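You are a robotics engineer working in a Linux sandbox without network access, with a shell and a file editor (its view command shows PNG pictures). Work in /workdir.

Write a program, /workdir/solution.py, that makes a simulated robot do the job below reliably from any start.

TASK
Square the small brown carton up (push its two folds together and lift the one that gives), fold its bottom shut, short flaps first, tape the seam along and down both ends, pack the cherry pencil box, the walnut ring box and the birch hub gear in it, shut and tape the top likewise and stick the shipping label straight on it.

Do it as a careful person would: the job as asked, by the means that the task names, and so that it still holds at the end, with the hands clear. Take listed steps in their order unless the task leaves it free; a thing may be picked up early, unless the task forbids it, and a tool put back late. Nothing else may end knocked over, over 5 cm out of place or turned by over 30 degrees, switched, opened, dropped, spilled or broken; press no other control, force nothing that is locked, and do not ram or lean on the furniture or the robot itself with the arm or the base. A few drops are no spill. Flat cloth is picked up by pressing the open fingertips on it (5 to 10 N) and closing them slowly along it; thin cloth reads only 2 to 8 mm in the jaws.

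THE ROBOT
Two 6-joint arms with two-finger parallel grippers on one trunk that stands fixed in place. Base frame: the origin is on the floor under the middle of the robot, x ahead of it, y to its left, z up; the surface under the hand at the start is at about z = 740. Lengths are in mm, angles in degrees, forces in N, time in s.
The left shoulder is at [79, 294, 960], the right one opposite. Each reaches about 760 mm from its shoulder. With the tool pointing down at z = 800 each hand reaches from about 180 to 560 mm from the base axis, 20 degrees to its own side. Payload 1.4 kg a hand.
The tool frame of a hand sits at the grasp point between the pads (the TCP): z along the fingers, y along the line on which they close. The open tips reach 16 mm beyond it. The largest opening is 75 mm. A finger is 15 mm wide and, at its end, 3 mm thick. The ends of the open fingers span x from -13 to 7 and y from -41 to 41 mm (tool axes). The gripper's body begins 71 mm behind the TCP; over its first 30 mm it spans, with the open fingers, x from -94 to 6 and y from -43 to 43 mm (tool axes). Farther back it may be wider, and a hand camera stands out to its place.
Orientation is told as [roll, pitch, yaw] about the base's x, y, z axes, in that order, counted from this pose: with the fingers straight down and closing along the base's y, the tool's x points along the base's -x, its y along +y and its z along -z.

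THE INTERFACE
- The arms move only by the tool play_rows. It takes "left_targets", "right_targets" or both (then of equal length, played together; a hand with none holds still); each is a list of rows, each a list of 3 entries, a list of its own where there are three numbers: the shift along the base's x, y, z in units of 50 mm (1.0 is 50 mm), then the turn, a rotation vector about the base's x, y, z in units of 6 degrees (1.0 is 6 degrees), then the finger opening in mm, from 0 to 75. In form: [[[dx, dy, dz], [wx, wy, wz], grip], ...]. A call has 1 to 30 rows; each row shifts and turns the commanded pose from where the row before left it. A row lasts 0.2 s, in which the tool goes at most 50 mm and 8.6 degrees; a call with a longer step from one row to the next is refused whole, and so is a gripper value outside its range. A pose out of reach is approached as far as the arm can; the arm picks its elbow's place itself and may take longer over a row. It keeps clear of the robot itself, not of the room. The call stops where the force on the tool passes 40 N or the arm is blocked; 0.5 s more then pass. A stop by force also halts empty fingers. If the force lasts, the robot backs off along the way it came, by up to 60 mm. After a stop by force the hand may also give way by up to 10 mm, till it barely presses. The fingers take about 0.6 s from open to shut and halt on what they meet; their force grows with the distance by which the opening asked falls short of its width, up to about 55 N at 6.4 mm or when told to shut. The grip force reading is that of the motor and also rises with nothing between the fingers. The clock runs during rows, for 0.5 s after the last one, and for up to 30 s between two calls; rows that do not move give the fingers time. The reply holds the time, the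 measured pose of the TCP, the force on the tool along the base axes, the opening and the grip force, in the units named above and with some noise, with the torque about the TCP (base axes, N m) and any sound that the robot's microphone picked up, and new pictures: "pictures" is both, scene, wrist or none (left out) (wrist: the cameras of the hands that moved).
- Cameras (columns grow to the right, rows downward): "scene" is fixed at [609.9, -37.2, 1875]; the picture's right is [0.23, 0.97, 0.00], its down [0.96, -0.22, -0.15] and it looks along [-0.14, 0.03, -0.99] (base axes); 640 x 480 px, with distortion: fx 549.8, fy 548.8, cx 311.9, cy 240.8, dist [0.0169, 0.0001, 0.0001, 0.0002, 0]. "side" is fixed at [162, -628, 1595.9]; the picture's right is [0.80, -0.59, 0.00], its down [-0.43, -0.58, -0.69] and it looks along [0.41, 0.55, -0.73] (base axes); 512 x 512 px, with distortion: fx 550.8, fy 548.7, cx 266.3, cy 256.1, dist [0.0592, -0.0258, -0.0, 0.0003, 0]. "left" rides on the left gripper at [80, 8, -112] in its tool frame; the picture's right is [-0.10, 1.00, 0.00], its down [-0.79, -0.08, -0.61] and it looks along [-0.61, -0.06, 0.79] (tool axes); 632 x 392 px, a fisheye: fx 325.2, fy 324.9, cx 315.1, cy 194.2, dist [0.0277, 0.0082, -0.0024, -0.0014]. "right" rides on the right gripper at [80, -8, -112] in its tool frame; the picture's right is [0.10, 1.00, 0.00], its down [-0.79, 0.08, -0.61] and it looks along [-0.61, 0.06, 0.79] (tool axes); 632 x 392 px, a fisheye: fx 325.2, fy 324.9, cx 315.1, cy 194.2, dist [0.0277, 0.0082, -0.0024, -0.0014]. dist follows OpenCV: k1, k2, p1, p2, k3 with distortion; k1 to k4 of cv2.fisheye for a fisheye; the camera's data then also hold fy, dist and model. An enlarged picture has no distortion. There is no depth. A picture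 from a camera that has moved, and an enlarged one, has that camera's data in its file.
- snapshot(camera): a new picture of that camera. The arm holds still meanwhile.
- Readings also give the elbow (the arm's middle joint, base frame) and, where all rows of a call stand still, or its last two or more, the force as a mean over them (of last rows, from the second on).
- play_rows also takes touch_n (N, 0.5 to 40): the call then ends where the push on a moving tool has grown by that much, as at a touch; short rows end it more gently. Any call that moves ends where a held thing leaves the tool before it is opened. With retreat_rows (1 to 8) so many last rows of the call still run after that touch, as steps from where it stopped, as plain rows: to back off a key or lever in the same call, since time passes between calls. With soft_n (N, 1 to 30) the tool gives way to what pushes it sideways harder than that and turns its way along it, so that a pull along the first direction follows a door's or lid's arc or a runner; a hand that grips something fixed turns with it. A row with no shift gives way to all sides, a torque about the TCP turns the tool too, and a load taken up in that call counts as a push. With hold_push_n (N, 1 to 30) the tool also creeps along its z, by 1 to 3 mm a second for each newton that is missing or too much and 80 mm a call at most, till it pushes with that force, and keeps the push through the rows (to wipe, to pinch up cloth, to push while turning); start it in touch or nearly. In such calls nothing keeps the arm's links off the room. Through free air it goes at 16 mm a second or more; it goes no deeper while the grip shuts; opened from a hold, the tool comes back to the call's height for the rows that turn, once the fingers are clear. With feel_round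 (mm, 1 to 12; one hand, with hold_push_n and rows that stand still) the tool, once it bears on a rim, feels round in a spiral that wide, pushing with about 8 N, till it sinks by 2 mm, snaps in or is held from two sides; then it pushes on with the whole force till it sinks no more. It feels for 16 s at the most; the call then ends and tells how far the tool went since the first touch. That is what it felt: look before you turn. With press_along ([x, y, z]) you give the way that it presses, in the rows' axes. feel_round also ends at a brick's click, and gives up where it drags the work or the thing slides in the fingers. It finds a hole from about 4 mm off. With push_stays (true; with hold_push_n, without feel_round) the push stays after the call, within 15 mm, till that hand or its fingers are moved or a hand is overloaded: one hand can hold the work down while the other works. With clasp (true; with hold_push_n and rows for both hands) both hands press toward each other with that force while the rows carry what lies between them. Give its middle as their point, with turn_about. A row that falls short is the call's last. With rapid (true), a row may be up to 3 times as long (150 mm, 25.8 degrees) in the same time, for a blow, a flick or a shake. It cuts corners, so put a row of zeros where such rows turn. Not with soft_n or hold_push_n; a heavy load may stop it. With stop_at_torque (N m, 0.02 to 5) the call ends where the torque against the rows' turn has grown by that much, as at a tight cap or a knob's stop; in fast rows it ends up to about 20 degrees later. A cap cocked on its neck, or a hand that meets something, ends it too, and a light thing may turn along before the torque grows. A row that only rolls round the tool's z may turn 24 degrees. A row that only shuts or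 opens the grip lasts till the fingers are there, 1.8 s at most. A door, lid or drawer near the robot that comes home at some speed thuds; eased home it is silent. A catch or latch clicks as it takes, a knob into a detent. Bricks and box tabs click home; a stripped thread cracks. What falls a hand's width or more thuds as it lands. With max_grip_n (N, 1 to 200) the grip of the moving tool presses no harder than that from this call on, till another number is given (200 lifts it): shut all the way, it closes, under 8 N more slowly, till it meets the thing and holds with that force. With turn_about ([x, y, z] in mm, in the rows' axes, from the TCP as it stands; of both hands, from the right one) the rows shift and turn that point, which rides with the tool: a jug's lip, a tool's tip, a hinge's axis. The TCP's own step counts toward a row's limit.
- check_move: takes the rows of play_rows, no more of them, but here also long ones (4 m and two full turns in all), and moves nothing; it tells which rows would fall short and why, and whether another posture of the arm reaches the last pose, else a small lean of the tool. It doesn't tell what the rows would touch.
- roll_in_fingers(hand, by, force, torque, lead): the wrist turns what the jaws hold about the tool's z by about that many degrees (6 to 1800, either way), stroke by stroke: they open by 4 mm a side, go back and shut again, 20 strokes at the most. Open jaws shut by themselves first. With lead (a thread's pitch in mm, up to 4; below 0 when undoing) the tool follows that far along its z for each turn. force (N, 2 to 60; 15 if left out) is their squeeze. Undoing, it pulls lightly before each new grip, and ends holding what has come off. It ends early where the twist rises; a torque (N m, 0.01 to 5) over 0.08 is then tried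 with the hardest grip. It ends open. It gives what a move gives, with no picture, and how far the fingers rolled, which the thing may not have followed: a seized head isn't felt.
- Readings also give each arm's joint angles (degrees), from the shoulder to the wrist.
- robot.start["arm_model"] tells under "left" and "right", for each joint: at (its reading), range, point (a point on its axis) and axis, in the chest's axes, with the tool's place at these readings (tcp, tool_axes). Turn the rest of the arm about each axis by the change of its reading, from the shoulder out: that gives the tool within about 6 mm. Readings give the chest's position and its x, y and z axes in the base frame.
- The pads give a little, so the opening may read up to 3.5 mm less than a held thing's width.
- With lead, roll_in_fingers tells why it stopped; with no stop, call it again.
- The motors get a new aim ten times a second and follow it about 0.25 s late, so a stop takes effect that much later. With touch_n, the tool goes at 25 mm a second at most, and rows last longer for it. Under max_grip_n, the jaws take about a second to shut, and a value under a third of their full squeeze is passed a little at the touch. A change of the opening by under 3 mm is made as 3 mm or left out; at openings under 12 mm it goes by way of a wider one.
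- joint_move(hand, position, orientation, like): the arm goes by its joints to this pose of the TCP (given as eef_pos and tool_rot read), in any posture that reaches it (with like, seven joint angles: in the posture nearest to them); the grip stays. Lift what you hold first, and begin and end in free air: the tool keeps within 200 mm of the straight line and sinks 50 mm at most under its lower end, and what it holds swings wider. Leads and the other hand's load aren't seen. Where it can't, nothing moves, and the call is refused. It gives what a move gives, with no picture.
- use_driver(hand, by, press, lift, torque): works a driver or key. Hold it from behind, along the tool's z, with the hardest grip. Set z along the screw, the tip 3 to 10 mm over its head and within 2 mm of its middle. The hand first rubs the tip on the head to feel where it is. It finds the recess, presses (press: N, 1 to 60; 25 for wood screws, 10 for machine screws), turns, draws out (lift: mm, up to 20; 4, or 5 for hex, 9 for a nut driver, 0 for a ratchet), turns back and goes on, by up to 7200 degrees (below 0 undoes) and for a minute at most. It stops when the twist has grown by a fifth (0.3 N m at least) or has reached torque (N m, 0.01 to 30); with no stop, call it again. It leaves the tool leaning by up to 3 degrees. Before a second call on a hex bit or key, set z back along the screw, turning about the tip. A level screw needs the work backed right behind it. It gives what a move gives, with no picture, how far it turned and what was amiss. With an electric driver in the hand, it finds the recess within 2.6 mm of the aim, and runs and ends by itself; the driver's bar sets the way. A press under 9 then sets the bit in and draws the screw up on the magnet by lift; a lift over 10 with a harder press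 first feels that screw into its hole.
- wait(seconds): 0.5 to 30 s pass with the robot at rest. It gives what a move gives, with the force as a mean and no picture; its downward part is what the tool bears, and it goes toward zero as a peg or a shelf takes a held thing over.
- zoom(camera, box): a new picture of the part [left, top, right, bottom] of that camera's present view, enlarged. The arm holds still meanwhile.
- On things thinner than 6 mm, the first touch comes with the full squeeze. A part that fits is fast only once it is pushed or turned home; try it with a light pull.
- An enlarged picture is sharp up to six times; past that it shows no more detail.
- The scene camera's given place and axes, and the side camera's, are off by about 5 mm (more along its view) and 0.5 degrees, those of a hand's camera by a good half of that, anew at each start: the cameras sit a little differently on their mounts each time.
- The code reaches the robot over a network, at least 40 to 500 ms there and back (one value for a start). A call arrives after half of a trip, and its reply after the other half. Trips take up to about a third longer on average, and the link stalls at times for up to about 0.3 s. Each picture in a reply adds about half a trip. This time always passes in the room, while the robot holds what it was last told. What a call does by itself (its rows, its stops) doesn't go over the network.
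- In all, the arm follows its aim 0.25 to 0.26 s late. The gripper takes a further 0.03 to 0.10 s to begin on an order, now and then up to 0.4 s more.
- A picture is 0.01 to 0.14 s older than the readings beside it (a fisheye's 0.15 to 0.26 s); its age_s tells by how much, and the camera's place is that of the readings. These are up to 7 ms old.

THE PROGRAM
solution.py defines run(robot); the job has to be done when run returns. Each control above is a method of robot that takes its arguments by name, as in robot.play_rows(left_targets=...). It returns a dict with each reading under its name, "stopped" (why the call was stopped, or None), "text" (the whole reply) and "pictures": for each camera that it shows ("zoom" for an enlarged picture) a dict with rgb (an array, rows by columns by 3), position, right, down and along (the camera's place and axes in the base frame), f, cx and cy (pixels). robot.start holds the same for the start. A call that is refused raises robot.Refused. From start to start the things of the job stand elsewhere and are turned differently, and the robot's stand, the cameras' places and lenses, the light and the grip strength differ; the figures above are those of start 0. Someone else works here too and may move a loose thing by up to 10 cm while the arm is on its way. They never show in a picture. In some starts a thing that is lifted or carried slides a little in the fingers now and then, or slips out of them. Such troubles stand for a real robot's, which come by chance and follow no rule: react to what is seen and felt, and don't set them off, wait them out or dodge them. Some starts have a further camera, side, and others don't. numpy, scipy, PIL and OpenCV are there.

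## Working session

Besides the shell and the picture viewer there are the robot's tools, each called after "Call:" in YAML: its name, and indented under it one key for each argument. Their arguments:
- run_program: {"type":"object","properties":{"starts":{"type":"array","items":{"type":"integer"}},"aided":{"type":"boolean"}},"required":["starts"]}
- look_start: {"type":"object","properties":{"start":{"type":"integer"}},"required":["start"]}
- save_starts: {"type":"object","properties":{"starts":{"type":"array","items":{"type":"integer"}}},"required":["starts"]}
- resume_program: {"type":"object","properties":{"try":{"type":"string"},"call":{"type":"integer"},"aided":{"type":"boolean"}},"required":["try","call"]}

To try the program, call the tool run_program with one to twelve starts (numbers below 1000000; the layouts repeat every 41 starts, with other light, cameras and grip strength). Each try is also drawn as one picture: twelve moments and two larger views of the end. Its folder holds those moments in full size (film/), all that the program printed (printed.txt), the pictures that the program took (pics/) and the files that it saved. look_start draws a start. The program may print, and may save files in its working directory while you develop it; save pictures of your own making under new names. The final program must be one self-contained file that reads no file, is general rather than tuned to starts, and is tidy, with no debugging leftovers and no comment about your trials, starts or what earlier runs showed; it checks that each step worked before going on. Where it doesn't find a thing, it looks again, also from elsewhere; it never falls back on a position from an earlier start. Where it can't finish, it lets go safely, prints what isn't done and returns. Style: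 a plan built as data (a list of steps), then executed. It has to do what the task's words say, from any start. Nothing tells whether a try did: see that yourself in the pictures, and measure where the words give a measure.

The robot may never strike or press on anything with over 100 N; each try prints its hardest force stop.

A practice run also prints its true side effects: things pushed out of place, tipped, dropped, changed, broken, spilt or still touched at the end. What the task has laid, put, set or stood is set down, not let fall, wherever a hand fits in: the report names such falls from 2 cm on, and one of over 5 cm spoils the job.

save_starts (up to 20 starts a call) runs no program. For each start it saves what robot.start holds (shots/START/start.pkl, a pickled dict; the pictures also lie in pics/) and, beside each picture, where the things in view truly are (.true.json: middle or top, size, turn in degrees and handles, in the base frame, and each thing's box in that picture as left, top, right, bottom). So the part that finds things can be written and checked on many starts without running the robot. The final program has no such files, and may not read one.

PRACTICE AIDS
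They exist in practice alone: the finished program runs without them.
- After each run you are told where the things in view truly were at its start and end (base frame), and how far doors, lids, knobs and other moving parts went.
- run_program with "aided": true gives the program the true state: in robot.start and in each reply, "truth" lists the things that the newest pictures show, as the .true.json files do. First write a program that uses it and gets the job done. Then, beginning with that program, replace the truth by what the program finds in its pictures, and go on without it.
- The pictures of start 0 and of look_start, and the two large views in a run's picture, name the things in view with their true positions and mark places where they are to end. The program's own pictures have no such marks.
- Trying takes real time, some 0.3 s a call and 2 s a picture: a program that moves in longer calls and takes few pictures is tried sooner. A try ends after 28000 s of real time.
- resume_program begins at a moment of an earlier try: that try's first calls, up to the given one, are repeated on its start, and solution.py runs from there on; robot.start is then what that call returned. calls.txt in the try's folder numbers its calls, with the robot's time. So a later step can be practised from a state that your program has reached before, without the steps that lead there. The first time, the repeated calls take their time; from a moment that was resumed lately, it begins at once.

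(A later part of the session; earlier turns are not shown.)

```bash
cd /workdir; cat src/m_plan.py; cat src/d_box.py src/d_things.py; cat dev/harness.py; cat dev/all.py
```

```text
# ----------------------------------------------------------------------------- the plan

def choose_places(job):
    """Within what the arms can reach, where to open the carton and where to shut it, clear of the things that stay."""
    def roomiest(balls, liked, xs, ys, dislike):
        places = np.array([(x, y, liked[2]) for x in xs for y in ys], float)
        return places[np.argmax(np.minimum(job.room(np.array(balls), places), 35) - norm((places - liked) * dislike))]

    fingers = [(x, y, z, r) for x in (-205, 205) for y, z, r in ((0, 15, 15), (20, 55, 25), (70, 80, 20), (50, 110, 45))]
    job.opening_place = roomiest([*FLAT_CARTON.balls, *fingers], (435, -50, -85), range(410, 436, 5), range(-100, 61, 10), (0.3, 0.05, 0))
    corners = [(x, y, z, 3) for x in (-113, 113) for y in (-78, -40, 0, 40, 78) for z in (3, 70)]
    gun = [(147, y, 54, 14) for y in (-20, 20)] + [(206, 0, 160, 60)]
    job.spot = roomiest(corners + gun, (432, -55, WORK_YAW), range(402, 443, 5), range(-75, -34, 5), (0.4, 0.4, 0))[:2]


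class Step:
    """Actions that are tried again from the first if one of them fails."""

    def __init__(self, text, *actions, tries=3):
        self.text, self.actions, self.tries = text, actions, tries


def shutting(end):
    return [Step(f'fold the {end} shut, short flaps first, and start the tape', *FOLDING, take_gun, start_tape, tries=4),
            Step(f"tape the {end}'s seam along and down both ends", start_afresh, tape_top, tape_left_end, cut_tape),
            Step('lay the tape gun down', lay_gun_down),
            Step(f'see that the {end} stays shut', check_shut)]


PLAN = [Step('find the table', find_table),
        Step('find the things on it', survey),
        Step('choose the places of work', choose_places, Job.study_box),
        Step('move the goods out of the way', make_room),
        Step('open the flat carton', open_flat, tries=5),
        Step('stand it bottom up', stand_on_flaps),
        Step('square it up', square_up),
        *(Step(f'crease the {flap} short flap', partial(crease_short_flap, flap=flap)) for flap in (RIGHT, LEFT)),
        Step('turn the tape gun for the taping', turn_gun),
        *shutting('bottom'),
        Step('turn the carton over', bring_to_turning, turn_over),
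        *(Step(f'pack the {thing.name}', bring_to_packing, partial(pack, thing=thing)) for thing in PACKING),
        *shutting('top'),
        Step('put the tape gun back', return_gun),
        Step('take the label off the feeder', take_label),
        Step('lay the label on the carton', lay_label),
        Step('press the label down', press_label),
        Step('draw the hands clear', lambda job: job.park(*HANDS))]

LET_GO = [dict(zip(NUMBERS[4:], angles)) for angles in            # how the flaps come to rest when the shutting is broken off
          ((24, 24, 0, 0), (55, 55, 0, 0), (88, 55, 0, 0), (88, 86, 0, 30), (88, 88, 25, 33), (88, 88, 48, 33), (88, 88, 48, 48))]


def back_off(job, hand):
    """Lets go and draws the hand clear; what it carries is put back."""
    arm = job.arms[hand]
    job.move(rows=3, **{hand: At(arm.now.p, push=STILL)})
    if job.held and job.held.hand == hand and holds_it(job, job.held):
        ways = [raised(arm.goal, up) for up in np.linspace(max(TABLE + 230 - arm.goal.p[2], 20), 20, 8)]
        job.move(10, **{hand: max(ways, key=lambda at: min(arm.leeway(at), 3))})
        put(job, job.held, job.taken[job.held.thing][-1])
    arm.point, arm.load, arm.cargo = TIP, None, None
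    if job.rig.gap(hand, arm.q, arm.grip, job.loose()) < 30:
        job.move(rows=3, **{hand: At(grip=min(75, arm.width + 25 * (arm.width > 1.2)))})
        ways = [raised(backed(arm.goal, back), up) for back, up in ((60, 0), (45, 25), (25, 50), (0, 60))]
        spare = [min(arm.leeway(at), job.rig.gap(hand, arm.joints(at), arm.grip, []) - 20, 0) for at in ways]
        job.move(15, **{hand: ways[np.argmax(spare)]})


def let_go_of_all(job):
    """Frees and parks both hands, as far as that can be done."""
    for action in (back_off, Job.park):
        for hand in (RIGHT, LEFT):
            try:
                action(job, hand)
            except Fault as fault:
                print(f'The {hand} hand is not clear: {fault}.')
    job.held = None


def look_again(job):
    for thing in job.taken:
        if thing not in job.places and thing not in job.packed:
            discover(job, thing, look_round(job, {}), {})
    if job.box and job.box.shear > 70 and job.box[RIGHT] > 10:
        job.study_box(looks=1, states=[{}, *LET_GO], shear=4, **dict.fromkeys(NUMBERS[4:], 8))
    elif job.box:
        job.find_box(free=HANDS, shear=5)


def carry_out(job, step):
    for job.attempt in range(step.tries):
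        try:
            if job.attempt:
                look_again(job)
            for action in step.actions:
                action(job)
            return True
        except Fault as fault:
            print(f'Could not {step.text}: {fault}.')
            let_go_of_all(job)
    return False


def run(robot):
    job = Job(Rig(robot))
    for done, step in enumerate(PLAN):
        if not carry_out(job, step):
            print('Not done: ' + '; '.join(step.text for step in PLAN[done:]) + '.')
            return
    print('The carton is packed, taped and labelled.')

# ----------------------------------------------------------------------------- the carton

LENGTH, WIDTH, HEIGHT, FLAP, BOARD = 220.0, 150.0, 101.0, 76.0, 3.0
STEP = 4.0                                              # the short flaps hinge so far below the long ones
LYING, ON_FLAPS, UPRIGHT = 'lying', 'on its flaps', 'upright'
NEAR, FAR = 'near', 'far'
NUMBERS = 'x', 'y', 'yaw', 'shear', LEFT, RIGHT, NEAR, FAR


class Box:
    """The carton: its place, its heading from the left end to the right, the angle at its near left
    corner, and how far each flap on the rim is folded. Lying, its rim faces the robot."""

    def __init__(self, numbers, stance):
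        self.numbers, self.stance = np.array(numbers, float), stance
        x, y, self.yaw, self.shear = self.numbers[:4]
        self.u, self.w, self.up = heading(self.yaw), heading(self.yaw + 90), Z
        if stance == LYING:
            self.w, self.up = Z, -self.w
            self.middle = vec(x, y, TABLE + BOARD + WIDTH / 2 * sin(self.shear))
        else:
            self.middle = vec(x, y, TABLE + HEIGHT / 2 + (FLAP if stance == ON_FLAPS else BOARD))
        self.s = cos(self.shear) * self.u + sin(self.shear) * self.w

    def __getitem__(self, name):
        return self.numbers[NUMBERS.index(name)]

    def but(self, stance=None, **changes):
        return Box([changes.get(name, self[name]) for name in NUMBERS], stance or self.stance)

    def at(self, along=0, across=0, up=0):
        """A point measured from the middle of the rim."""
        return self.middle + along * self.u + across * self.w + (up + HEIGHT / 2) * self.up

    def crease(self, flap):
        """The middle of a flap's crease, the direction of the crease, and the way inward."""
        sign = 1 if flap in (LEFT, NEAR) else -1
        if flap in HANDS:
            inward = sign * np.cross(self.s, self.up)
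            return self.at(-sign * LENGTH / 2, 0, -STEP) - BOARD / 2 * inward, self.s, inward
        return self.at() - sign * (WIDTH * self.s + BOARD * self.w) / 2, self.u, sign * self.w

    def plates(self):
        plates, lower = [], 0 if self.stance == UPRIGHT else FLAP
        for flap in NUMBERS[4:]:
            hinge, along, inward = self.crease(flap)
            length, height = (WIDTH, HEIGHT - 2 * STEP) if flap in HANDS else (LENGTH, HEIGHT)
            folded = cos(self[flap]) * self.up + sin(self[flap]) * inward
            for way, size in ((-self.up, (length + 2, BOARD, height + lower)), (folded, (length - 2, BOARD, FLAP))):
                plates.append(Block(hinge + size[2] / 2 * way, size, np.c_[along, np.cross(way, along), way]))
        return plates

    def bulk(self):
        """One block round it all."""
        axes = np.c_[self.u, self.w, self.up]
        points = np.vstack([plate.corners() for plate in self.plates()]) @ axes
        return Block(axes @ (points.max(0) + points.min(0)) / 2, np.ptp(points, axis=0), axes)


def flat_box(x, y, yaw):
    return Box((x, y, yaw, 2, 0, 0, 0, 0), LYING)

# ----------------------------------------------------------------------------- the other things

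class Thing:
    """Something that lies on the table at a place (x, y, yaw). All else is given in its own axes: the blocks
    whose outline shows in a kind of image, the blocks and balls that cover it, and how wide it is in the jaws."""

    def __init__(self, name, kind, shape, bulk=None, balls=None, width=0, weight=0, middle=(0, 0, 0), period=360, sketch=None):
        self.name, self.kind, self.shape, self.bulk, self.balls = name, kind, shape, bulk or shape, np.array(balls)
        self.width, self.weight, self.middle, self.period = width, weight, vec(*middle), period
        self.sketch = sketch or shape
        self.span = 2 * max(norm(block.c[:2]) + norm(block.half[:2]) for block in self.shape)

    def model(self, place):
        return set_down(self.shape, *place)

    def rough(self, place):
        return set_down(self.sketch, *place)

    def blocks(self, place):
        return set_down(self.bulk, *place)

    def cover(self, place):
        return laid(self.balls, place)


def laid(balls, places):
    places = np.asarray(places, float)
    return placed(balls, places * LEVEL + TABLE * Z, turn(places[..., 2:] * Z))


def standing(x, y, size):
    return Block((x, y, size[2] / 2), size)


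GUN = Thing('tape gun', redness, [Block((-89, -17.5, 29), (127, 21, 30)), *drum((36, 8.5, 54), 37.5, 1)],
            [standing(-89, -17.5, (128, 22, 46)), *drum((36, 8.5, 29), 54, 58, n=4), standing(122, -36, (64, 54, 58))],
            [(x, -17.5, 29, 19) for x in (-137, -110, -80, -50)] + [(141.5, -50.5, z, 13) for z in (14, 31, 48)]
            + [(36 + 30 * cos(a), 8.5 + 30 * sin(a), 31, 28) for a in range(0, 360, 60)] + [(110, -25, 22, 22)],
            width=22, weight=3.8, middle=(25, 0, 30))
PENCIL_BOX = Thing('pencil box', warmth, [standing(0, 0, (150, 48, 34))],
                   balls=[(x, 0, 17, 29) for x in range(-54, 55, 27)], width=48, weight=1, middle=(0, 0, 17), period=180)
RING_BOX = Thing('ring box', warmth, [standing(0, 0, (52, 52, 40))],
                 balls=[(0, 0, 20, 38)], width=52, weight=0.5, middle=(0, 0, 20), period=90)
GEAR = Thing('hub gear', faint_warmth, [Block((0, 0, 6), (54, 4.5, 12), turn(a * Z)) for a in range(0, 180, 30)]
             + drum((0, 0, 6), 19, 12, n=4) + drum((0, 0, 14), 12.5, 28, n=4), drum((0, 0, 14), 28, 28, n=4),
             balls=[(0, 0, 10, 29)], width=53, weight=0.2, middle=(0, 0, 8), period=30, sketch=drum((0, 0, 8), 24, 16, n=3))
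LABEL = Thing('label', paleness, [Block((0, 0, 75), (114, 76, 0.4))], [standing(28, 0, (120, 122, 74)), standing(-44, 0, (28, 76, 76))])
FLAT_CARTON = Thing('carton', warmth, [standing(0, 0, (373, 253, 8))], period=180,
                    balls=[(182.5 * x / 6, 122.5 * y / 4, 4, 4) for x in range(-6, 7) for y in range(-4, 5) if abs(x) == 6 or abs(y) == 4])
PLACARD = Thing('placard', lightness, [Block((-21, 0, 130), (1, 421, 300), turn(30 * Y))],
                [Block((x, 0, 130), (4, 424, 304), turn(lean * Y)) for x, lean in ((-21, 30), (76, -10))] + [standing(3, 0, (198, 424, 10))])
TABLE_TOP = Thing('table', coolness, [Block((0, 0, 0), (700, 1200, 0.2))])
WALLS = [standing(0, 700, (3000, 200, 1500)), standing(450, 0, (200, 3000, 1500))]
ITEMS = PENCIL_BOX, RING_BOX, GEAR
# ---- dev harness
import pickle, json, traceback, sys
np.set_printoptions(precision=1, suppress=True, linewidth=220, formatter={"float_kind": lambda v: f"{v:.1f}".replace(".0", "")})
_log = open('log.txt', 'a') if __name__ == '<run_path>' else None
_print = print
def print(*a): _print(*a, file=_log, flush=True)
def dproject(c, P):
    d = P - c['position']; return np.stack([c['cx'] + c['f'] * (d @ c['right']) / (d @ c['along']), c['cy'] + c['f'] * (d @ c['down']) / (d @ c['along'])], -1)
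THINGS = {t.name: t for t in (*ITEMS, LABEL, GUN, PLACARD, FLAT_CARTON)}
def _enc(o):
    if isinstance(o, Thing): return '@' + o.name
    if type(o).__module__ in ('<run_path>', '__main__', __name__) and hasattr(o, '__dict__') and not callable(o): return ('__obj__', type(o).__name__, _enc(o.__dict__))
    if isinstance(o, dict): return {_enc(k): _enc(v) for k, v in o.items()}
    if isinstance(o, list): return [_enc(v) for v in o]
    return o
def _dec(o):
    if isinstance(o, str) and o[:1] == '@': return THINGS[o[1:]]
    if isinstance(o, tuple) and len(o) == 3 and isinstance(o[0], str) and o[0] == '__obj__':
        x = object.__new__(globals()[o[1]]); x.__dict__.update(_dec(o[2])); return x
    if isinstance(o, dict): return {_dec(k): _dec(v) for k, v in o.items()}
    if isinstance(o, list): return [_dec(v) for v in o]
    return o
def load_states(run):
    import os
    if os.path.exists(f'/workdir/runs/{run}/states.pkl'): return pickle.load(open(f'/workdir/runs/{run}/states.pkl', 'rb'))
    st = {}
    with open(f'/workdir/runs/{run}/states.log', 'rb') as f:
        while f.peek(1): st.update(pickle.load(f))
    return st
class DevRig(Rig):
    def __init__(s, robot, resume=None):
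        if resume: robot.start['pictures'] = load_states(resume[0]).get(-2) or pickle.load(open(f'/workdir/shots/{resume[0].split("start")[1]}/start.pkl', 'rb'))['pictures']
        for h in HANDS:
            for k, v in (('_tool_rot', [0, 0, 0]), ('_eef_pos', [400, 300 * SIDE[h], 900]), ('_width', 0), ('_contact_force', [0, 0, 0])): robot.start.setdefault(h + k, v)
        Rig.__init__(s, robot); s.n = 0; s.mem = {}; s.states = {}; s.written = set()
        if resume:
            st = load_states(resume[0]); s.states = {k: v for k, v in st.items() if k <= resume[1]}
            d = _dec(pickle.loads(st[resume[1]])); s.arms, s.mem, s.n = d['arms'], d['mem'], resume[1]; s.left, s.right = s.arms[LEFT], s.arms[RIGHT]; s.dcams = st[-1]; s.eyes.scene_error, s.eyes.doubt = d['eyes']; [a.__dict__.setdefault('trim', np.zeros(6)) for a in s.arms.values()]
        else: s.states[-2] = {'scene': robot.start['pictures']['scene']}; s.dcams = s.states[-1] = {k: {**robot.start['pictures'][k], 'rgb': robot.start['pictures'][k]['rgb'].shape} for k in ('scene', 'side') if k in robot.start['pictures']}
    def keep(s):
        if hasattr(s, 'job'): s.mem['job'] = {k: v for k, v in s.job.__dict__.items() if k not in ('rig', 'eyes', 'arms', 'move', 'left', 'right')}
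        s.states[s.n] = pickle.dumps(_enc(dict(arms=s.arms, mem=s.mem, eyes=(s.eyes.scene_error, s.eyes.doubt))))
        with open('states.log', 'ab') as f: pickle.dump({k: v for k, v in s.states.items() if k == s.n or k not in s.written}, f); s.written = set(s.states)
    def call(s, control, **a):
        r = Rig.call(s, control, **a); s.n += 1
        if control == 'play_rows':
            x = [l for l in r['text'].splitlines() if not l.startswith(('clock', 'left_', 'right_', 'chest')) and 'joints allow' not in l and 'stops so far' not in l and 'picture' not in l]
            if x or r['stopped']: print(f'   [{s.n}] >>', str(x)[:170])
        s.keep(); return r
    def show(s, tag='', hands=HANDS):
        if not getattr(s, 'verbose', False): return
        t = f"[{s.n}] {tag} t={s.reply.get('clock')}"
        for h in hands:
            a = s.arms[h]; t += f"\n    {h[0]} p={a.now.p} e={a.now.p-a.goal.p} er={turn_of(a.now.R@a.goal.R.T)} F={a.force} w={a.width} q={np.round(a.q).astype(int)}"
        print(t); s.keep()
    def dsave(s, name, p):
        cv2.imwrite(f'v{s.n:03d}_{name}.png', p['rgb'][:, :, ::-1])
        pickle.dump(dict(cam={k: v for k, v in p.items() if k != 'rgb'}, truth=s.reply.get('truth'), arms=_enc(s.arms)), open(f'v{s.n:03d}_{name}.pkl', 'wb'))
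    def dlook(s, cam, P, size, name):
        if cam in HANDS: s.dsave(name, s.call('snapshot', camera=cam)['pictures'][cam]); return
        if cam not in s.dcams: cam = 'scene'
        c = s.dcams[cam]; u = dproject(c, np.asarray(P, float)); h, w = c['rgb'][:2]
        k = size / 2 * c['f'] / norm(P - np.array(c['position'])); kx = k * w / h
        s.dsave(name, s.call('zoom', camera=cam, box=[int(b) for b in (max(0, u[0] - kx), max(0, u[1] - k), min(w, u[0] + kx), min(h, u[1] + k))])['pictures']['zoom'])
    def oracle(s, **paths):
        import re
        rows = {}
        for h, path in paths.items():
            a = copy.copy(s.arms[h]); last = a.sent; rows[h + '_targets'] = []
            for at in path:
                p, R = a.command(At(grip=0, push=STILL).after(a.goal).after(a.goal) if at is None else at.after(a.goal)); rows[h + '_targets'].append([((p - last[0]) / 50).tolist(), (turn_of(R @ last[1].T) / 6).tolist(), float(a.grip)]); last = p, R
        if 'DRY' in globals(): return ''
        t = s.robot.check_move(**rows)['text']; m = re.findall(r'(\w)\w+ hand would fall short: row (\d+).*?: (.*?); short by ([\d.]+)', t)
        return ' '.join(f'{h}{k}{"A" if "other arm" in w else "B" if "body" in w else "J"}' for h, k, w, d in m) or ('ok' if 'every row' in t else t[:60])
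    def truth(s):
        t = s.reply.get('truth') or []
        if isinstance(t, dict): t = t['things']
        return {x['name'].replace('small brown carton ', ''): x for x in t}
    def carton(s):
        T = s.truth(); o = ''
        if 'small brown carton' in T:
            x = T['small brown carton']; o += f"C {x['centre']} yaw {x['yaw']} tilt {x['tilt']} "
        o += ' '.join(f"{''.join(w[0] for w in k.split())}={x['now']:.0f}" for k, x in sorted(T.items(), key=lambda kv: kv[0].split()[1:]+kv[0].split()[:1]) if 'now' in x)
        print('   ', o)
    def seen(s):
        if 'DRY' in globals(): return
        s.call('snapshot', camera='scene'); s.carton()
    def gunlog(s, view, model, n, shown, on):
        print(f'[{s.n}] gun in hand', n, shown, on, [(x['tilt'], x['yaw']) for k, x in s.truth().items() if 'tape gun' in k])
        im = np.ascontiguousarray(view.rgb[:, :, ::-1].astype(np.uint8)); cv2.imwrite(f'g{s.n:03d}_raw.png', im)
        for p in outline(view, model(n))[2]: cv2.circle(im, tuple(int(round(c * 8)) for c in p), 9, (0, 255, 0), -1, cv2.LINE_AA, 3)
        cv2.imwrite(f'g{s.n:03d}.png', im); pickle.dump(_enc(dict(view=dict(view.__dict__, rgb=view.rgb.astype(np.uint8), images={}), arms=s.arms)), open(f'g{s.n:03d}.pkl', 'wb'))
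    def ringlog(s, view, px, hand):
        im = np.ascontiguousarray(view.rgb[:, :, ::-1].astype(np.uint8)); cv2.imwrite(f'r{s.n:03d}_raw.png', im)
        for p, ok in zip(px[1], view.shows(px[1])): cv2.circle(im, tuple(int(round(c * 8)) for c in np.clip(p, -999, 999)), 12, (0, 255, 0) if ok else (0, 0, 255), -1, cv2.LINE_AA, 3)
        cv2.imwrite(f'r{s.n:03d}.png', im); pickle.dump(_enc(dict(view=dict(view.__dict__, rgb=view.rgb.astype(np.uint8), images={}), px=px, hand=hand)), open(f'r{s.n:03d}.pkl', 'wb'))
    def sketch(s, views, blocks, name, others=()):
        for k, v in enumerate(views):
            v = s.eyes.updated(v); im = np.ascontiguousarray(v.rgb[:, :, ::-1].astype(np.uint8))
            for p in outline(v, blocks)[2]: cv2.circle(im, tuple(int(round(c * 8)) for c in p), 9, (0, 255, 0), -1, cv2.LINE_AA, 3)
            cv2.imwrite(f'v{s.n:03d}_{name}{k}.png', im)
class DevJob(Job):
    def __init__(s, robot, resume=None):
        rig = DevRig(robot, resume); Job.__init__(s, rig); s.sk = True
        s.__dict__.update(rig.mem.get('job', {})); rig.job = s
    def fit_box(s, views, **spread):
        if 'DRY' in globals(): return True
        pickle.dump(_enc(dict(views=[dict(v.__dict__, rgb=v.rgb.astype(np.uint8), images={}) for v in views], box=s.box, spread=spread, arms=s.arms, eyes=(s.eyes.scene_error, s.eyes.doubt), truth=s.rig.truth())), open(f'f{s.rig.n:03d}.pkl', 'wb'))
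        b0 = s.box; e0 = {h: a.now.p for h, a in s.arms.items()}; ok = Job.fit_box(s, views, **spread); z, cov, cnt = s.eyes.last
        T = s.rig.truth(); x = T.get('small brown carton'); t = ''
        if x:
            f = s.box.crease(NEAR)[0] - 50.5 * s.box.up
            if s.box.stance == UPRIGHT: f = s.box.crease(FAR)[0] - 50.5 * Z
            t = f"err {f - x['centre']} {wrap(s.box.yaw - x['yaw'], 180):.1f}"
        print(f"[{s.rig.n}] fit {ok} {s.box.numbers} d={(s.box.numbers - b0.numbers)[:4]} cnt={cnt.tolist()} |s|={norm(z[len(spread) + 3:]):.1f} {t}"); s.rig.carton()
        if s.sk: s.rig.sketch(views, s.box.plates(), 'fit')
        s.rig.keep(); return ok
    def hung(job, n):
        job.rig.call('snapshot', camera='scene'); T = job.rig.truth(); c = T.get('small brown carton'); l, r = job.left.now.p, job.right.now.p
        t = ''
        if c:
            w = heading(c['yaw'] % 180 - 90); d = np.array(c['centre']) - (l + r) / 2; d = vec(d @ w, d[2])
            n_ = min((vec(s * sin(c['tilt']), cos(c['tilt'])) for s in (1, -1)), key=lambda m: abs(abs(d @ m) - 77) + abs(abs(d @ vec(m[1], -m[0])) - 40) / 2)
            t = f"d={d} tilt {c['tilt']} across {abs(d @ n_) - 77:.0f} from bottom {53.5 + abs(d @ vec(n_[1], -n_[0])):.0f} flaps {T.get('left top flap', {}).get('now')} {T.get('right top flap', {}).get('now')}"
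        print(f'[{job.rig.n}]', n, t, f'span {norm(l - r):.0f} z {l[2]:.0f} {r[2]:.0f} F', job.left.force, job.right.force); job.rig.keep()
    def where(job, n): job.rig.rest(); box=job.box; A=np.c_[box.u,box.w,Z]; print(f'[{job.rig.n}]',n,(job.right.now.p-box.at())@A,'er',turn_of(job.right.now.R@job.right.goal.R.T)@A,'F',job.right.force@A); job.rig.keep()
    def see(job, n, al=90, up=-10): job.where(n); job.rig.dlook('side', job.box.at(al,0,up), 260, n)
    def fit_thing(s, views, thing, *a):
        if 'DRY' in globals(): return True
        pickle.dump(_enc(dict(views=[dict(v.__dict__, rgb=v.rgb.astype(np.uint8), images={}) for v in views], place=s.places[thing], thing=thing.name, arms=s.arms, eyes=(s.eyes.scene_error, s.eyes.doubt), truth=s.rig.truth())), open(f't{s.rig.n:03d}.pkl', 'wb'))
        p0 = s.places[thing]; ok = Job.fit_thing(s, views, thing, *a); z, cov, cnt = s.eyes.last; p = s.places[thing]
        t = [f"true {x['centre']} {x['yaw']}" for k, x in s.rig.truth().items() if thing.name in k and 'feeder' not in k]
        print(f"[{s.rig.n}] {thing.name} {ok} {p} d={p - p0} cnt={cnt.tolist()} |s|={norm(z[3:]):.1f}", *t)
        if s.sk: s.rig.sketch(views, thing.model(p), 'fit')
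        s.rig.keep(); return ok
if 'DRY' in globals(): Eyes.look = lambda s, *a, **k: None; Rig.rest = lambda s: None; tape_is_up = lambda *a: 0; gun_in_fingers = lambda job, guess, spread: guess + (0, 0, 0, globals().get('SLIP', 0) * (spread[3] > 1))
def run(robot):
    try: exp(robot)
    except Exception: print(traceback.format_exc()[-1200:])
def drive(robot, resume=None, first=None, last=None, verbose=True):
    j = DevJob(robot, resume); j.rig.verbose = verbose; j.sk = False
    if first is None: first = getattr(j, 'step', 0)
    for k, step in list(enumerate(PLAN))[first:last]:
        j.step = k; j.rig.keep(); print(f'== [{j.rig.n}] {k} {step.text} t={j.rig.reply.get("clock")}')
        if not carry_out(j, step): print('== GAVE UP'); break
    else: j.step = k + 1; j.rig.keep(); print(f'== [{j.rig.n}] END t={j.rig.reply.get("clock")}')
    return j
def which(robot, *cands):
    import re
    t = robot.start.get('clock')
    if t is None: t = float(re.search(r'clock:? *([\d.]+)', robot.start['text']).group(1))
    def at(c): return float([l for l in open(f'/workdir/runs/{c[0]}/calls.txt') if l.split()[0] == str(c[1])][0].split()[1])
    return min(cands, key=lambda c: abs(at(c) - t))
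def step_of(text, k=0): return [i for i, s in enumerate(PLAN) if text in s.text][k]
# kinematic dry run of the whole plan on all layouts
exec(open('/workdir/dev/k.py').read())
import traceback,time
LAY=pickle.load(open('/workdir/dev/lay.pkl','rb')); P_=print
class FR: Refused=RuntimeError
def forearm_gap(a,b): return np.minimum(gap_between(a[...,:33,:],b[...,33:,:]),gap_between(a[...,30:,:],b))
def edge_balls(blocks): return np.vstack([np.c_[b.points(np.array(list(itertools.product((-1,-.5,0,.5,1),(0,),(-1,0,1))))),np.full(15,1.5)] for b in blocks])
class WRig(Rig):
    def __init__(s): Rig.__init__(s,FR); s.log={}; s.n=0; s.tag=''; s.eyes.touched=lambda *a:0; s.eyes.look=lambda *a,**k:None; s.rows=0; s.heard=type('H',(set,),dict(clear=lambda s:0))({'rip','snap'})
    def rest(s): pass
    def settle(s,*a,**k): pass
    show=seen=dlook=keep=lambda *a,**k: None
    def note(s,k,v): r=s.log.setdefault(s.tag,{}); r[k]=min(r.get(k,999),int(v))
    def play(s,paths,pictures='none',**kw):
        B={}; j=s.job; free=traceback.extract_stack()[-2].name=='glide'; s.rows+=len(next(iter(paths.values())))+3
        for h in HANDS:
            a=s.arms[h]; path=paths.get(h,[a.goal]); q=np.array([a.joints(at) for at in path]); B[h]=b=arm_balls(h,q,path[-1].grip)
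            if h in paths:
                m=np.minimum(q-LIMITS[:,0],LIMITS[:,1]-q).min(0)
                if m.min()<3: s.note(f'{h[0]}J{m.argmin()+1}',m.min())
                if m.min()<-3: raise Fault('reach')
                if (g:=gap_to_trunk(b).min())<12: s.note(h[0]+'trunk',g)
                if a.cargo is not None: b=np.concatenate([b,placed(a.cargo,*forward(h,q)[:2])],-2)
                fr=[f.name for f in traceback.extract_stack()]
                for t,p in [*j.places.items()]+[(None,None)]*(j.table is not None):
                    if t is not None and (t is getattr(j,'last',None) and {'grasp','pick','put'}&set(fr) or t is LABEL and 'take_label' in fr and not free): continue
                    if (g:=min(x.gap(b).min() for x in (t.blocks(p) if t else j.walls())))<10: s.note(h[0]+':'+(t.name[:4] if t else 'wall'),g)
                a.q,a.grip,a.push=q[-1],path[-1].grip,path[-1].push; a.give=0*a.give; a.reading=forward(h,a.q)[:2]; a.width=max(a.grip,2.6)
        if not free and s.tag!='fold_short_flaps' and (g:=forearm_gap(B[LEFT],B[RIGHT]).min())<40: s.note('fore',g)
        if j.box.shear>5:
            for t,p in j.places.items():
                if (g:=min(x.gap(edge_balls(j.box.plates())) for x in t.blocks(p)))<10: s.note('C:'+t.name[:4],g)
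        return {'stopped':None,'text':''}
class WJob(Job):
    def fit_box(s,*a,**k):
        if 'fold_near_flap' in [f.name for f in traceback.extract_stack()] and k.get('near')==7: s.box=s.box.but(near=28)
        return True
    def fit_thing(s,v,t,least=0): s.last=t; return not least
    def seek(s,name,fits,*a):
        if name!='label' or s.label is None: fits([])
    see=where=hung=lambda *a: None
tape_is_up=lambda *a:0; holds_it=lambda *a:True; import os; gun_in_fingers=lambda job,guess,spread: guess+(0,0,0,float(os.environ.get("SLIP",0))*(spread[3]>1))
_put=put
def put(job,hold,place): _put(job,hold,place); job.moves.append(f"{hold.thing.name[:4]}{hold.hand[0].upper()}{np.round(place).astype(int).tolist()}".replace(' ',''))
def dry(s,steps=None):
    global print
    FR.start=pickle.load(open(f'/workdir/shots/{s}/start.pkl','rb')); j=WJob(WRig()); j.rig.job=j; L=LAY[s]; j.table=L['table']; j.box=Box(L['box'],LYING); j.moves=[]
    j.places={t:L[t.name] for t in (PLACARD,GUN,LABEL,*ITEMS)}; print=lambda *a:None; err=''; t=time.time()
    try:
        j.park(*HANDS); j.rig.log={}
        for st in PLAN[2:steps]:
            for a in st.actions: j.rig.tag=getattr(a,'func',a).__name__; a(j)
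    except Fault as e: err=f'FAULT {j.rig.tag}: {e}'
    finally: print=P_
    return f"{s:2d} {j.opening_place.astype(int).tolist()[:2]}{j.spot.astype(int).tolist()} {' '.join(m for k,m in enumerate(j.moves) if m[:4]!='tape' or all(x[:4]!='tape' for x in j.moves[:k]))} | "+' | '.join(k+' '+' '.join(f'{a}={b}' for a,b in v.items()) for k,v in j.rig.log.items())+' '+err
if __name__=='__main__':
    import multiprocessing as mp
    with mp.get_context('fork').Pool(2) as p:
        for r in p.imap(dry,list(map(int,sys.argv[1:])) or range(40)): print(r,flush=True)
```

```bash
cd /workdir; cat src/a_geom.py src/a_solid.py; cat dev/k.py dev/st.py; cat dev/lb2.py dev/lb3.py
```

```text
import contextlib
import copy
import itertools
import re
from functools import partial

import cv2
import numpy as np
from scipy import linalg, ndimage, optimize
from scipy.spatial.transform import Rotation

# ----------------------------------------------------------------------------- geometry

HANDS = LEFT, RIGHT = 'left', 'right'
SIDE = {LEFT: 1, RIGHT: -1}
OTHER = {LEFT: RIGHT, RIGHT: LEFT}
X, Y, Z = np.eye(3)
DOWN = np.diag([-1.0, 1.0, -1.0])
LEVEL, STILL = X + Y, np.zeros(3)
TABLE = 740.0


def vec(*x):
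    return np.array(x, float)


def sin(a):
    return np.sin(np.radians(a))


def cos(a):
    return np.cos(np.radians(a))


def tan(a):
    return np.tan(np.radians(a))


def atan2(y, x):
    return np.degrees(np.arctan2(y, x))


def wrap(a, period=360):
    return (a + period / 2) % period - period / 2


def norm(v):
    return np.linalg.norm(v, axis=-1)


def unit(v):
    return np.asarray(v, float) / norm(v)[..., None]


def turn(v):
    """Rotation matrix of a rotation vector in degrees."""
    return Rotation.from_rotvec(v, degrees=True).as_matrix()


def turn_of(R):
    return Rotation.from_matrix(R).as_rotvec(degrees=True)


def heading(yaw):
    return np.stack([cos(yaw), sin(yaw), 0 * sin(yaw)], -1)


def yaw_of(v):
    return atan2(v[1], v[0])


def aim(z, x):
    """Tool axes with the fingers along z and the camera toward x."""
    z = unit(z)
    x = unit(x - z * (x * z).sum(-1, keepdims=True))
    return np.stack([x, np.cross(z, x), z], -1)


def tool(yaw, lean=0, roll=0):
    """Fingers down, leant toward the heading yaw, then rolled about themselves."""
    return turn(yaw * Z) @ turn(-lean * Y) @ DOWN @ turn(roll * Z)


# ----------------------------------------------------------------------------- the arms

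TIP = vec(-3, 0, 16)
UPPER, FORE, FORE_BEND, WRIST, HAND, OFFSET = 264.0, 252.24, 13.76, 74.0, 166.3, 44.0
LIMITS = np.array([[-148, 173], [-88, 118], [20, 175], [-88, 88], [2, 178], [-118, 118]])


def inverse(hand, p, R):
    """Joint angles for TCP poses (any leading shape); the elbow reads straight where out of reach."""
    s = SIDE[hand]
    x, z = R[..., 0], R[..., 2]
    w = p - HAND * z - OFFSET * x - vec(60, 300 * s, 960)
    az = atan2(w[..., 1], w[..., 0])
    pitch = atan2(-z[..., 2], z[..., 0] * cos(az) + z[..., 1] * sin(az))
    out = np.hypot(w[..., 0], w[..., 1]) - 20 - WRIST * cos(pitch)
    up = w[..., 2] + WRIST * sin(pitch)
    c = (out ** 2 + up ** 2 - UPPER ** 2 - FORE ** 2) / (2 * UPPER * FORE)
    bend = np.degrees(np.arccos(np.clip(c, -1, 1)))
    q2 = atan2(out, up) - atan2(FORE * sin(bend), UPPER + FORE * cos(bend))
    q3 = bend + FORE_BEND - 50 * np.maximum(c - 1, 0)
    q5 = 90 + s * np.degrees(np.arcsin(np.clip(z[..., 1] * cos(az) - z[..., 0] * sin(az), -1, 1)))
    n = np.stack([sin(pitch) * cos(az), sin(pitch) * sin(az), cos(pitch)], -1)
    q6 = -s * atan2((x * np.cross(n, z)).sum(-1), -(x * n).sum(-1))
    return np.stack([-s * az, q2, q3, wrap(pitch - q2 - q3 + 90), q5, q6], -1)


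def forward(hand, q):
    """TCP, tool axes, and a point on each joint's axis with that axis."""
    s = SIDE[hand]
    q = np.asarray(q, float)[..., None]
    q1, q2, q3, q4, q5, q6 = (q[..., k, :] for k in range(6))
    out = cos(q1) * X - s * sin(q1) * Y
    side = np.cross(Z, out)
    pitch = q2 + q3 + q4 - 90
    link, n = cos(pitch) * out - sin(pitch) * Z, sin(pitch) * out + cos(pitch) * Z
    base = vec(60, 300 * s, 960) + 0 * out
    shoulder = base + 20 * out
    elbow = shoulder + UPPER * (sin(q2) * out + cos(q2) * Z)
    wrist = elbow + FORE * (sin(q2 + q3 - FORE_BEND) * out + cos(q2 + q3 - FORE_BEND) * Z)
    centre = wrist + WRIST * link
    z = sin(q5) * link - s * cos(q5) * side
    x = -cos(q6) * n - s * sin(q6) * np.cross(n, z)
    return (centre + HAND * z + OFFSET * x, np.stack([x, np.cross(z, x), z], -1),
            np.stack([base, shoulder, elbow, wrist, centre, centre], -2),
            np.stack([-s * Z + 0 * out, side, side, side, s * n, -s * z], -2))


def leeway(q):
    """Degrees left to the nearest joint limit."""
    return np.minimum(q - LIMITS[:, 0], LIMITS[:, 1] - q).min(-1)


def hand_balls(hand, opening):
    """Balls (x, y, z, radius) in tool axes that cover the gripper and its camera."""
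    finger = [(-3, 2, 10, 6), (-8, 4, -8, 11), (-12, 7, -32, 17), (-38, 7, -45, 14),
              (-12, 9, -58, 18), (-44, 9, -60, 16), (-74, 9, -62, 13)]
    balls = [(x, s * (y + opening / 2), z, r) for x, y, z, r in finger for s in (-1, 1)]
    balls += [(x, y, -86, 17) for x in (-79, -44, -9) for y in (-28, 0, 28)]
    balls += [(-44, 0, -118, 31), (-44, 0, -145, 33), (-44, 0, -170, 42)]
    balls += [(x, 8 * SIDE[hand], -120, r) for x, r in ((10, 8), (35, 8), (58, 8), (86, 19))]
    return np.array(balls, float)


def placed(balls, p, R):
    centres = p[..., None, :] + balls[:, :3] @ np.swapaxes(R, -1, -2)
    return np.concatenate([centres, np.broadcast_to(balls[:, 3:], centres.shape[:-1] + (1,))], -1)


def arm_balls(hand, q, opening=0):
    """Balls in the base frame that cover the hand, the wrist, the forearm and the upper arm."""
    p, R, P, axes = forward(hand, q)
    links = [(P[..., 4, :] + 68 * SIDE[hand] * axes[..., 4, :], 42), (P[..., 3, :], 48), ((P[..., 3, :] + P[..., 4, :]) / 2, 48)]
    links += [(P[..., 2, :] * (1 - t) + P[..., 3, :] * t, 34) for t in (0, .25, .5, .75)]
    links += [(P[..., 2, :] * (1 - t) + P[..., 1, :] * t, 36) for t in (.2, .4)]
    links = np.stack([np.concatenate([c, np.full(c.shape[:-1] + (1,), r)], -1) for c, r in links], -2)
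    return np.concatenate([placed(hand_balls(hand, opening), p, R), links], -2)


def gap_to_box(balls, low, high, origin=np.zeros(3), axes=np.eye(3)):
    p = (balls[..., :3] - origin) @ axes
    d = np.maximum(np.asarray(low) - p, p - np.asarray(high))
    return (norm(np.maximum(d, 0)) + np.minimum(d.max(-1), 0) - balls[..., 3]).min(-1)


def gap_between(a, b):
    d = norm(a[..., :, None, :3] - b[..., None, :, :3]) - a[..., :, None, 3] - b[..., None, :, 3]
    return d.min((-1, -2))


def gap_to_trunk(balls):
    gap = PLATFORM.gap(balls)
    for x, y, r in ((-45, 0, 30), (60, 300, 60), (60, -300, 60)):
        top = np.inf if y == 0 else 965
        d = np.hypot(np.hypot(balls[..., 0] - x, balls[..., 1] - y), np.maximum(balls[..., 2] - top, 0))
        gap = np.minimum(gap, (d - r - balls[..., 3]).min(-1))
    return gap



class Block:
    """A cuboid: its middle, its size and its axes."""

    def __init__(self, c, size, axes=np.eye(3)):
        self.c, self.half, self.axes = np.asarray(c, float), np.asarray(size, float) / 2, axes

    def points(self, local):
        """Base-frame points from coordinates that run from -1 to 1."""
        return self.c + (local * self.half) @ self.axes.T

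    def corners(self):
        return self.points(np.array(list(itertools.product((-1, 1), repeat=3))))

    def gap(self, balls):
        return gap_to_box(balls, -self.half, self.half, self.c, self.axes)

    def depth(self, eye, rays):
        """How far along each ray the block begins; infinite where the ray misses it."""
        with np.errstate(divide='ignore', invalid='ignore'):
            ends = (np.array([-self.half, self.half])[:, None] - (eye - self.c) @ self.axes) / (rays @ self.axes)
        near, far = ends.min(0).max(-1), ends.max(0).min(-1)
        return np.where((near < far) & (far > 0), near, np.inf)


def lying(x, y, yaw, size, foot=TABLE):
    return Block((x, y, foot + size[2] / 2), size, turn(yaw * Z))


def drum(c, radius, height, axes=np.eye(3), n=6):
    """An upright cylinder, as blocks that cross at its axis."""
    size = 2 * radius * vec(cos(90 / n), sin(90 / n), 0) * 1.02 + height * Z
    return [Block(c, size, axes @ turn(180 * k / n * Z)) for k in range(n)]


def set_down(blocks, x, y, yaw):
    """Blocks that are given in a thing's own axes, for that thing lying on the table."""
    axes = turn(yaw * Z)
    return [Block(vec(x, y, TABLE) + axes @ b.c, 2 * b.half, axes @ b.axes) for b in blocks]


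def grid(reach, step):
    """Shifts over the table."""
    line = np.arange(-(reach // step), reach // step + 1) * step
    return np.array([(x, y, 0) for x in line for y in line], float)


PLATFORM, HEAD = Block((41.5, 0, 820), (243, 880, 60)), Block((-25, 0, 1530), (90, 190, 60))

exec(open('/workdir/dev/core.py').read())
def J(h,at): return inverse(h,at.p-at.R@TIP,at.R)
def rep(h,path,grip=0):
    q=np.array([J(h,a) for a in path]); m=np.minimum(q-LIMITS[:,0],LIMITS[:,1]-q).min(0); B=arm_balls(h,q,grip)
    return f"{m.min():4.0f}(J{m.argmin()+1}) t{gap_to_trunk(B).min():4.0f}"
def lee(h,path): return leeway(np.array([J(h,a) for a in path])).min()
def B0(x=420,y=15,yaw=-70,shear=90,st=ON_FLAPS,f=(0,0,0,0)): return Box((x,y,yaw,shear,*f),st)
# load a logged state offline: job = state(run, call)
exec(open('/workdir/dev/k.py').read())
_h=open('/workdir/dev/harness.py').read(); exec(_h[_h.index('THINGS ='):_h.index('class DevRig')])
class FR: Refused=RuntimeError
def state(run,n):
    st=load_states(run); n=max(k for k in st if k<=n); d=_dec(pickle.loads(st[n])); FR.start=pickle.load(open(f'/workdir/shots/0/start.pkl','rb'))
    r=Rig(FR); r.arms=d['arms']; r.left,r.right=r.arms[LEFT],r.arms[RIGHT]; j=Job(r); j.__dict__.update(d['mem'].get('job',{})); return j
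exec(open('/workdir/dev/st.py').read())
run=sys.argv[1]; a0,b0=int(sys.argv[2]),int(sys.argv[3])
p=state(run,a0).places[LABEL]; A=np.c_[heading(p[2]),heading(p[2]+90),Z]; c=LABEL.model(p)[0].c
for k in range(a0,b0):
    j=state(run,k); a=j.right
    print('   ',k,'now',(a.now.p-c)@A,'goal',(a.goal.p-c)@A,'F',a.force@A,'w',a.width,a.grip,'q',np.round(a.q),'trim',a.trim)
exec(open('/workdir/dev/st.py').read())
import re
for s in sys.argv[2:]:
    run=f'{sys.argv[1]}_start{s}'; L=open(f'runs/{run}/log.txt').read()
    a0=int(re.search(r'== \[(\d+)\] \d+ lay the label',L)[1]); m=re.search(r'== \[(\d+)\] \d+ press the label',L); b0=int(m[1]) if m else a0+20
    j=state(run,b0); box=j.box; se=j.setting; yaw=box.yaw+se[1]; A=np.c_[heading(yaw),heading(yaw+90),Z]; c=box.at(0,se[0],BOARD/2)
    print(s,se)
    for k in range(b0-7,b0+1):
        j=state(run,k); a=j.right
        print('   ',k,'now',(a.now.p-c)@A,'goal',(a.goal.p-c)@A,'F',a.force@A,'w',a.width,a.grip,'er',turn_of(a.now.R@a.goal.R.T)@A)
    print('\n'.join(l[:200] for l in L[m.start():].splitlines()[1:9])) if m else 0
```

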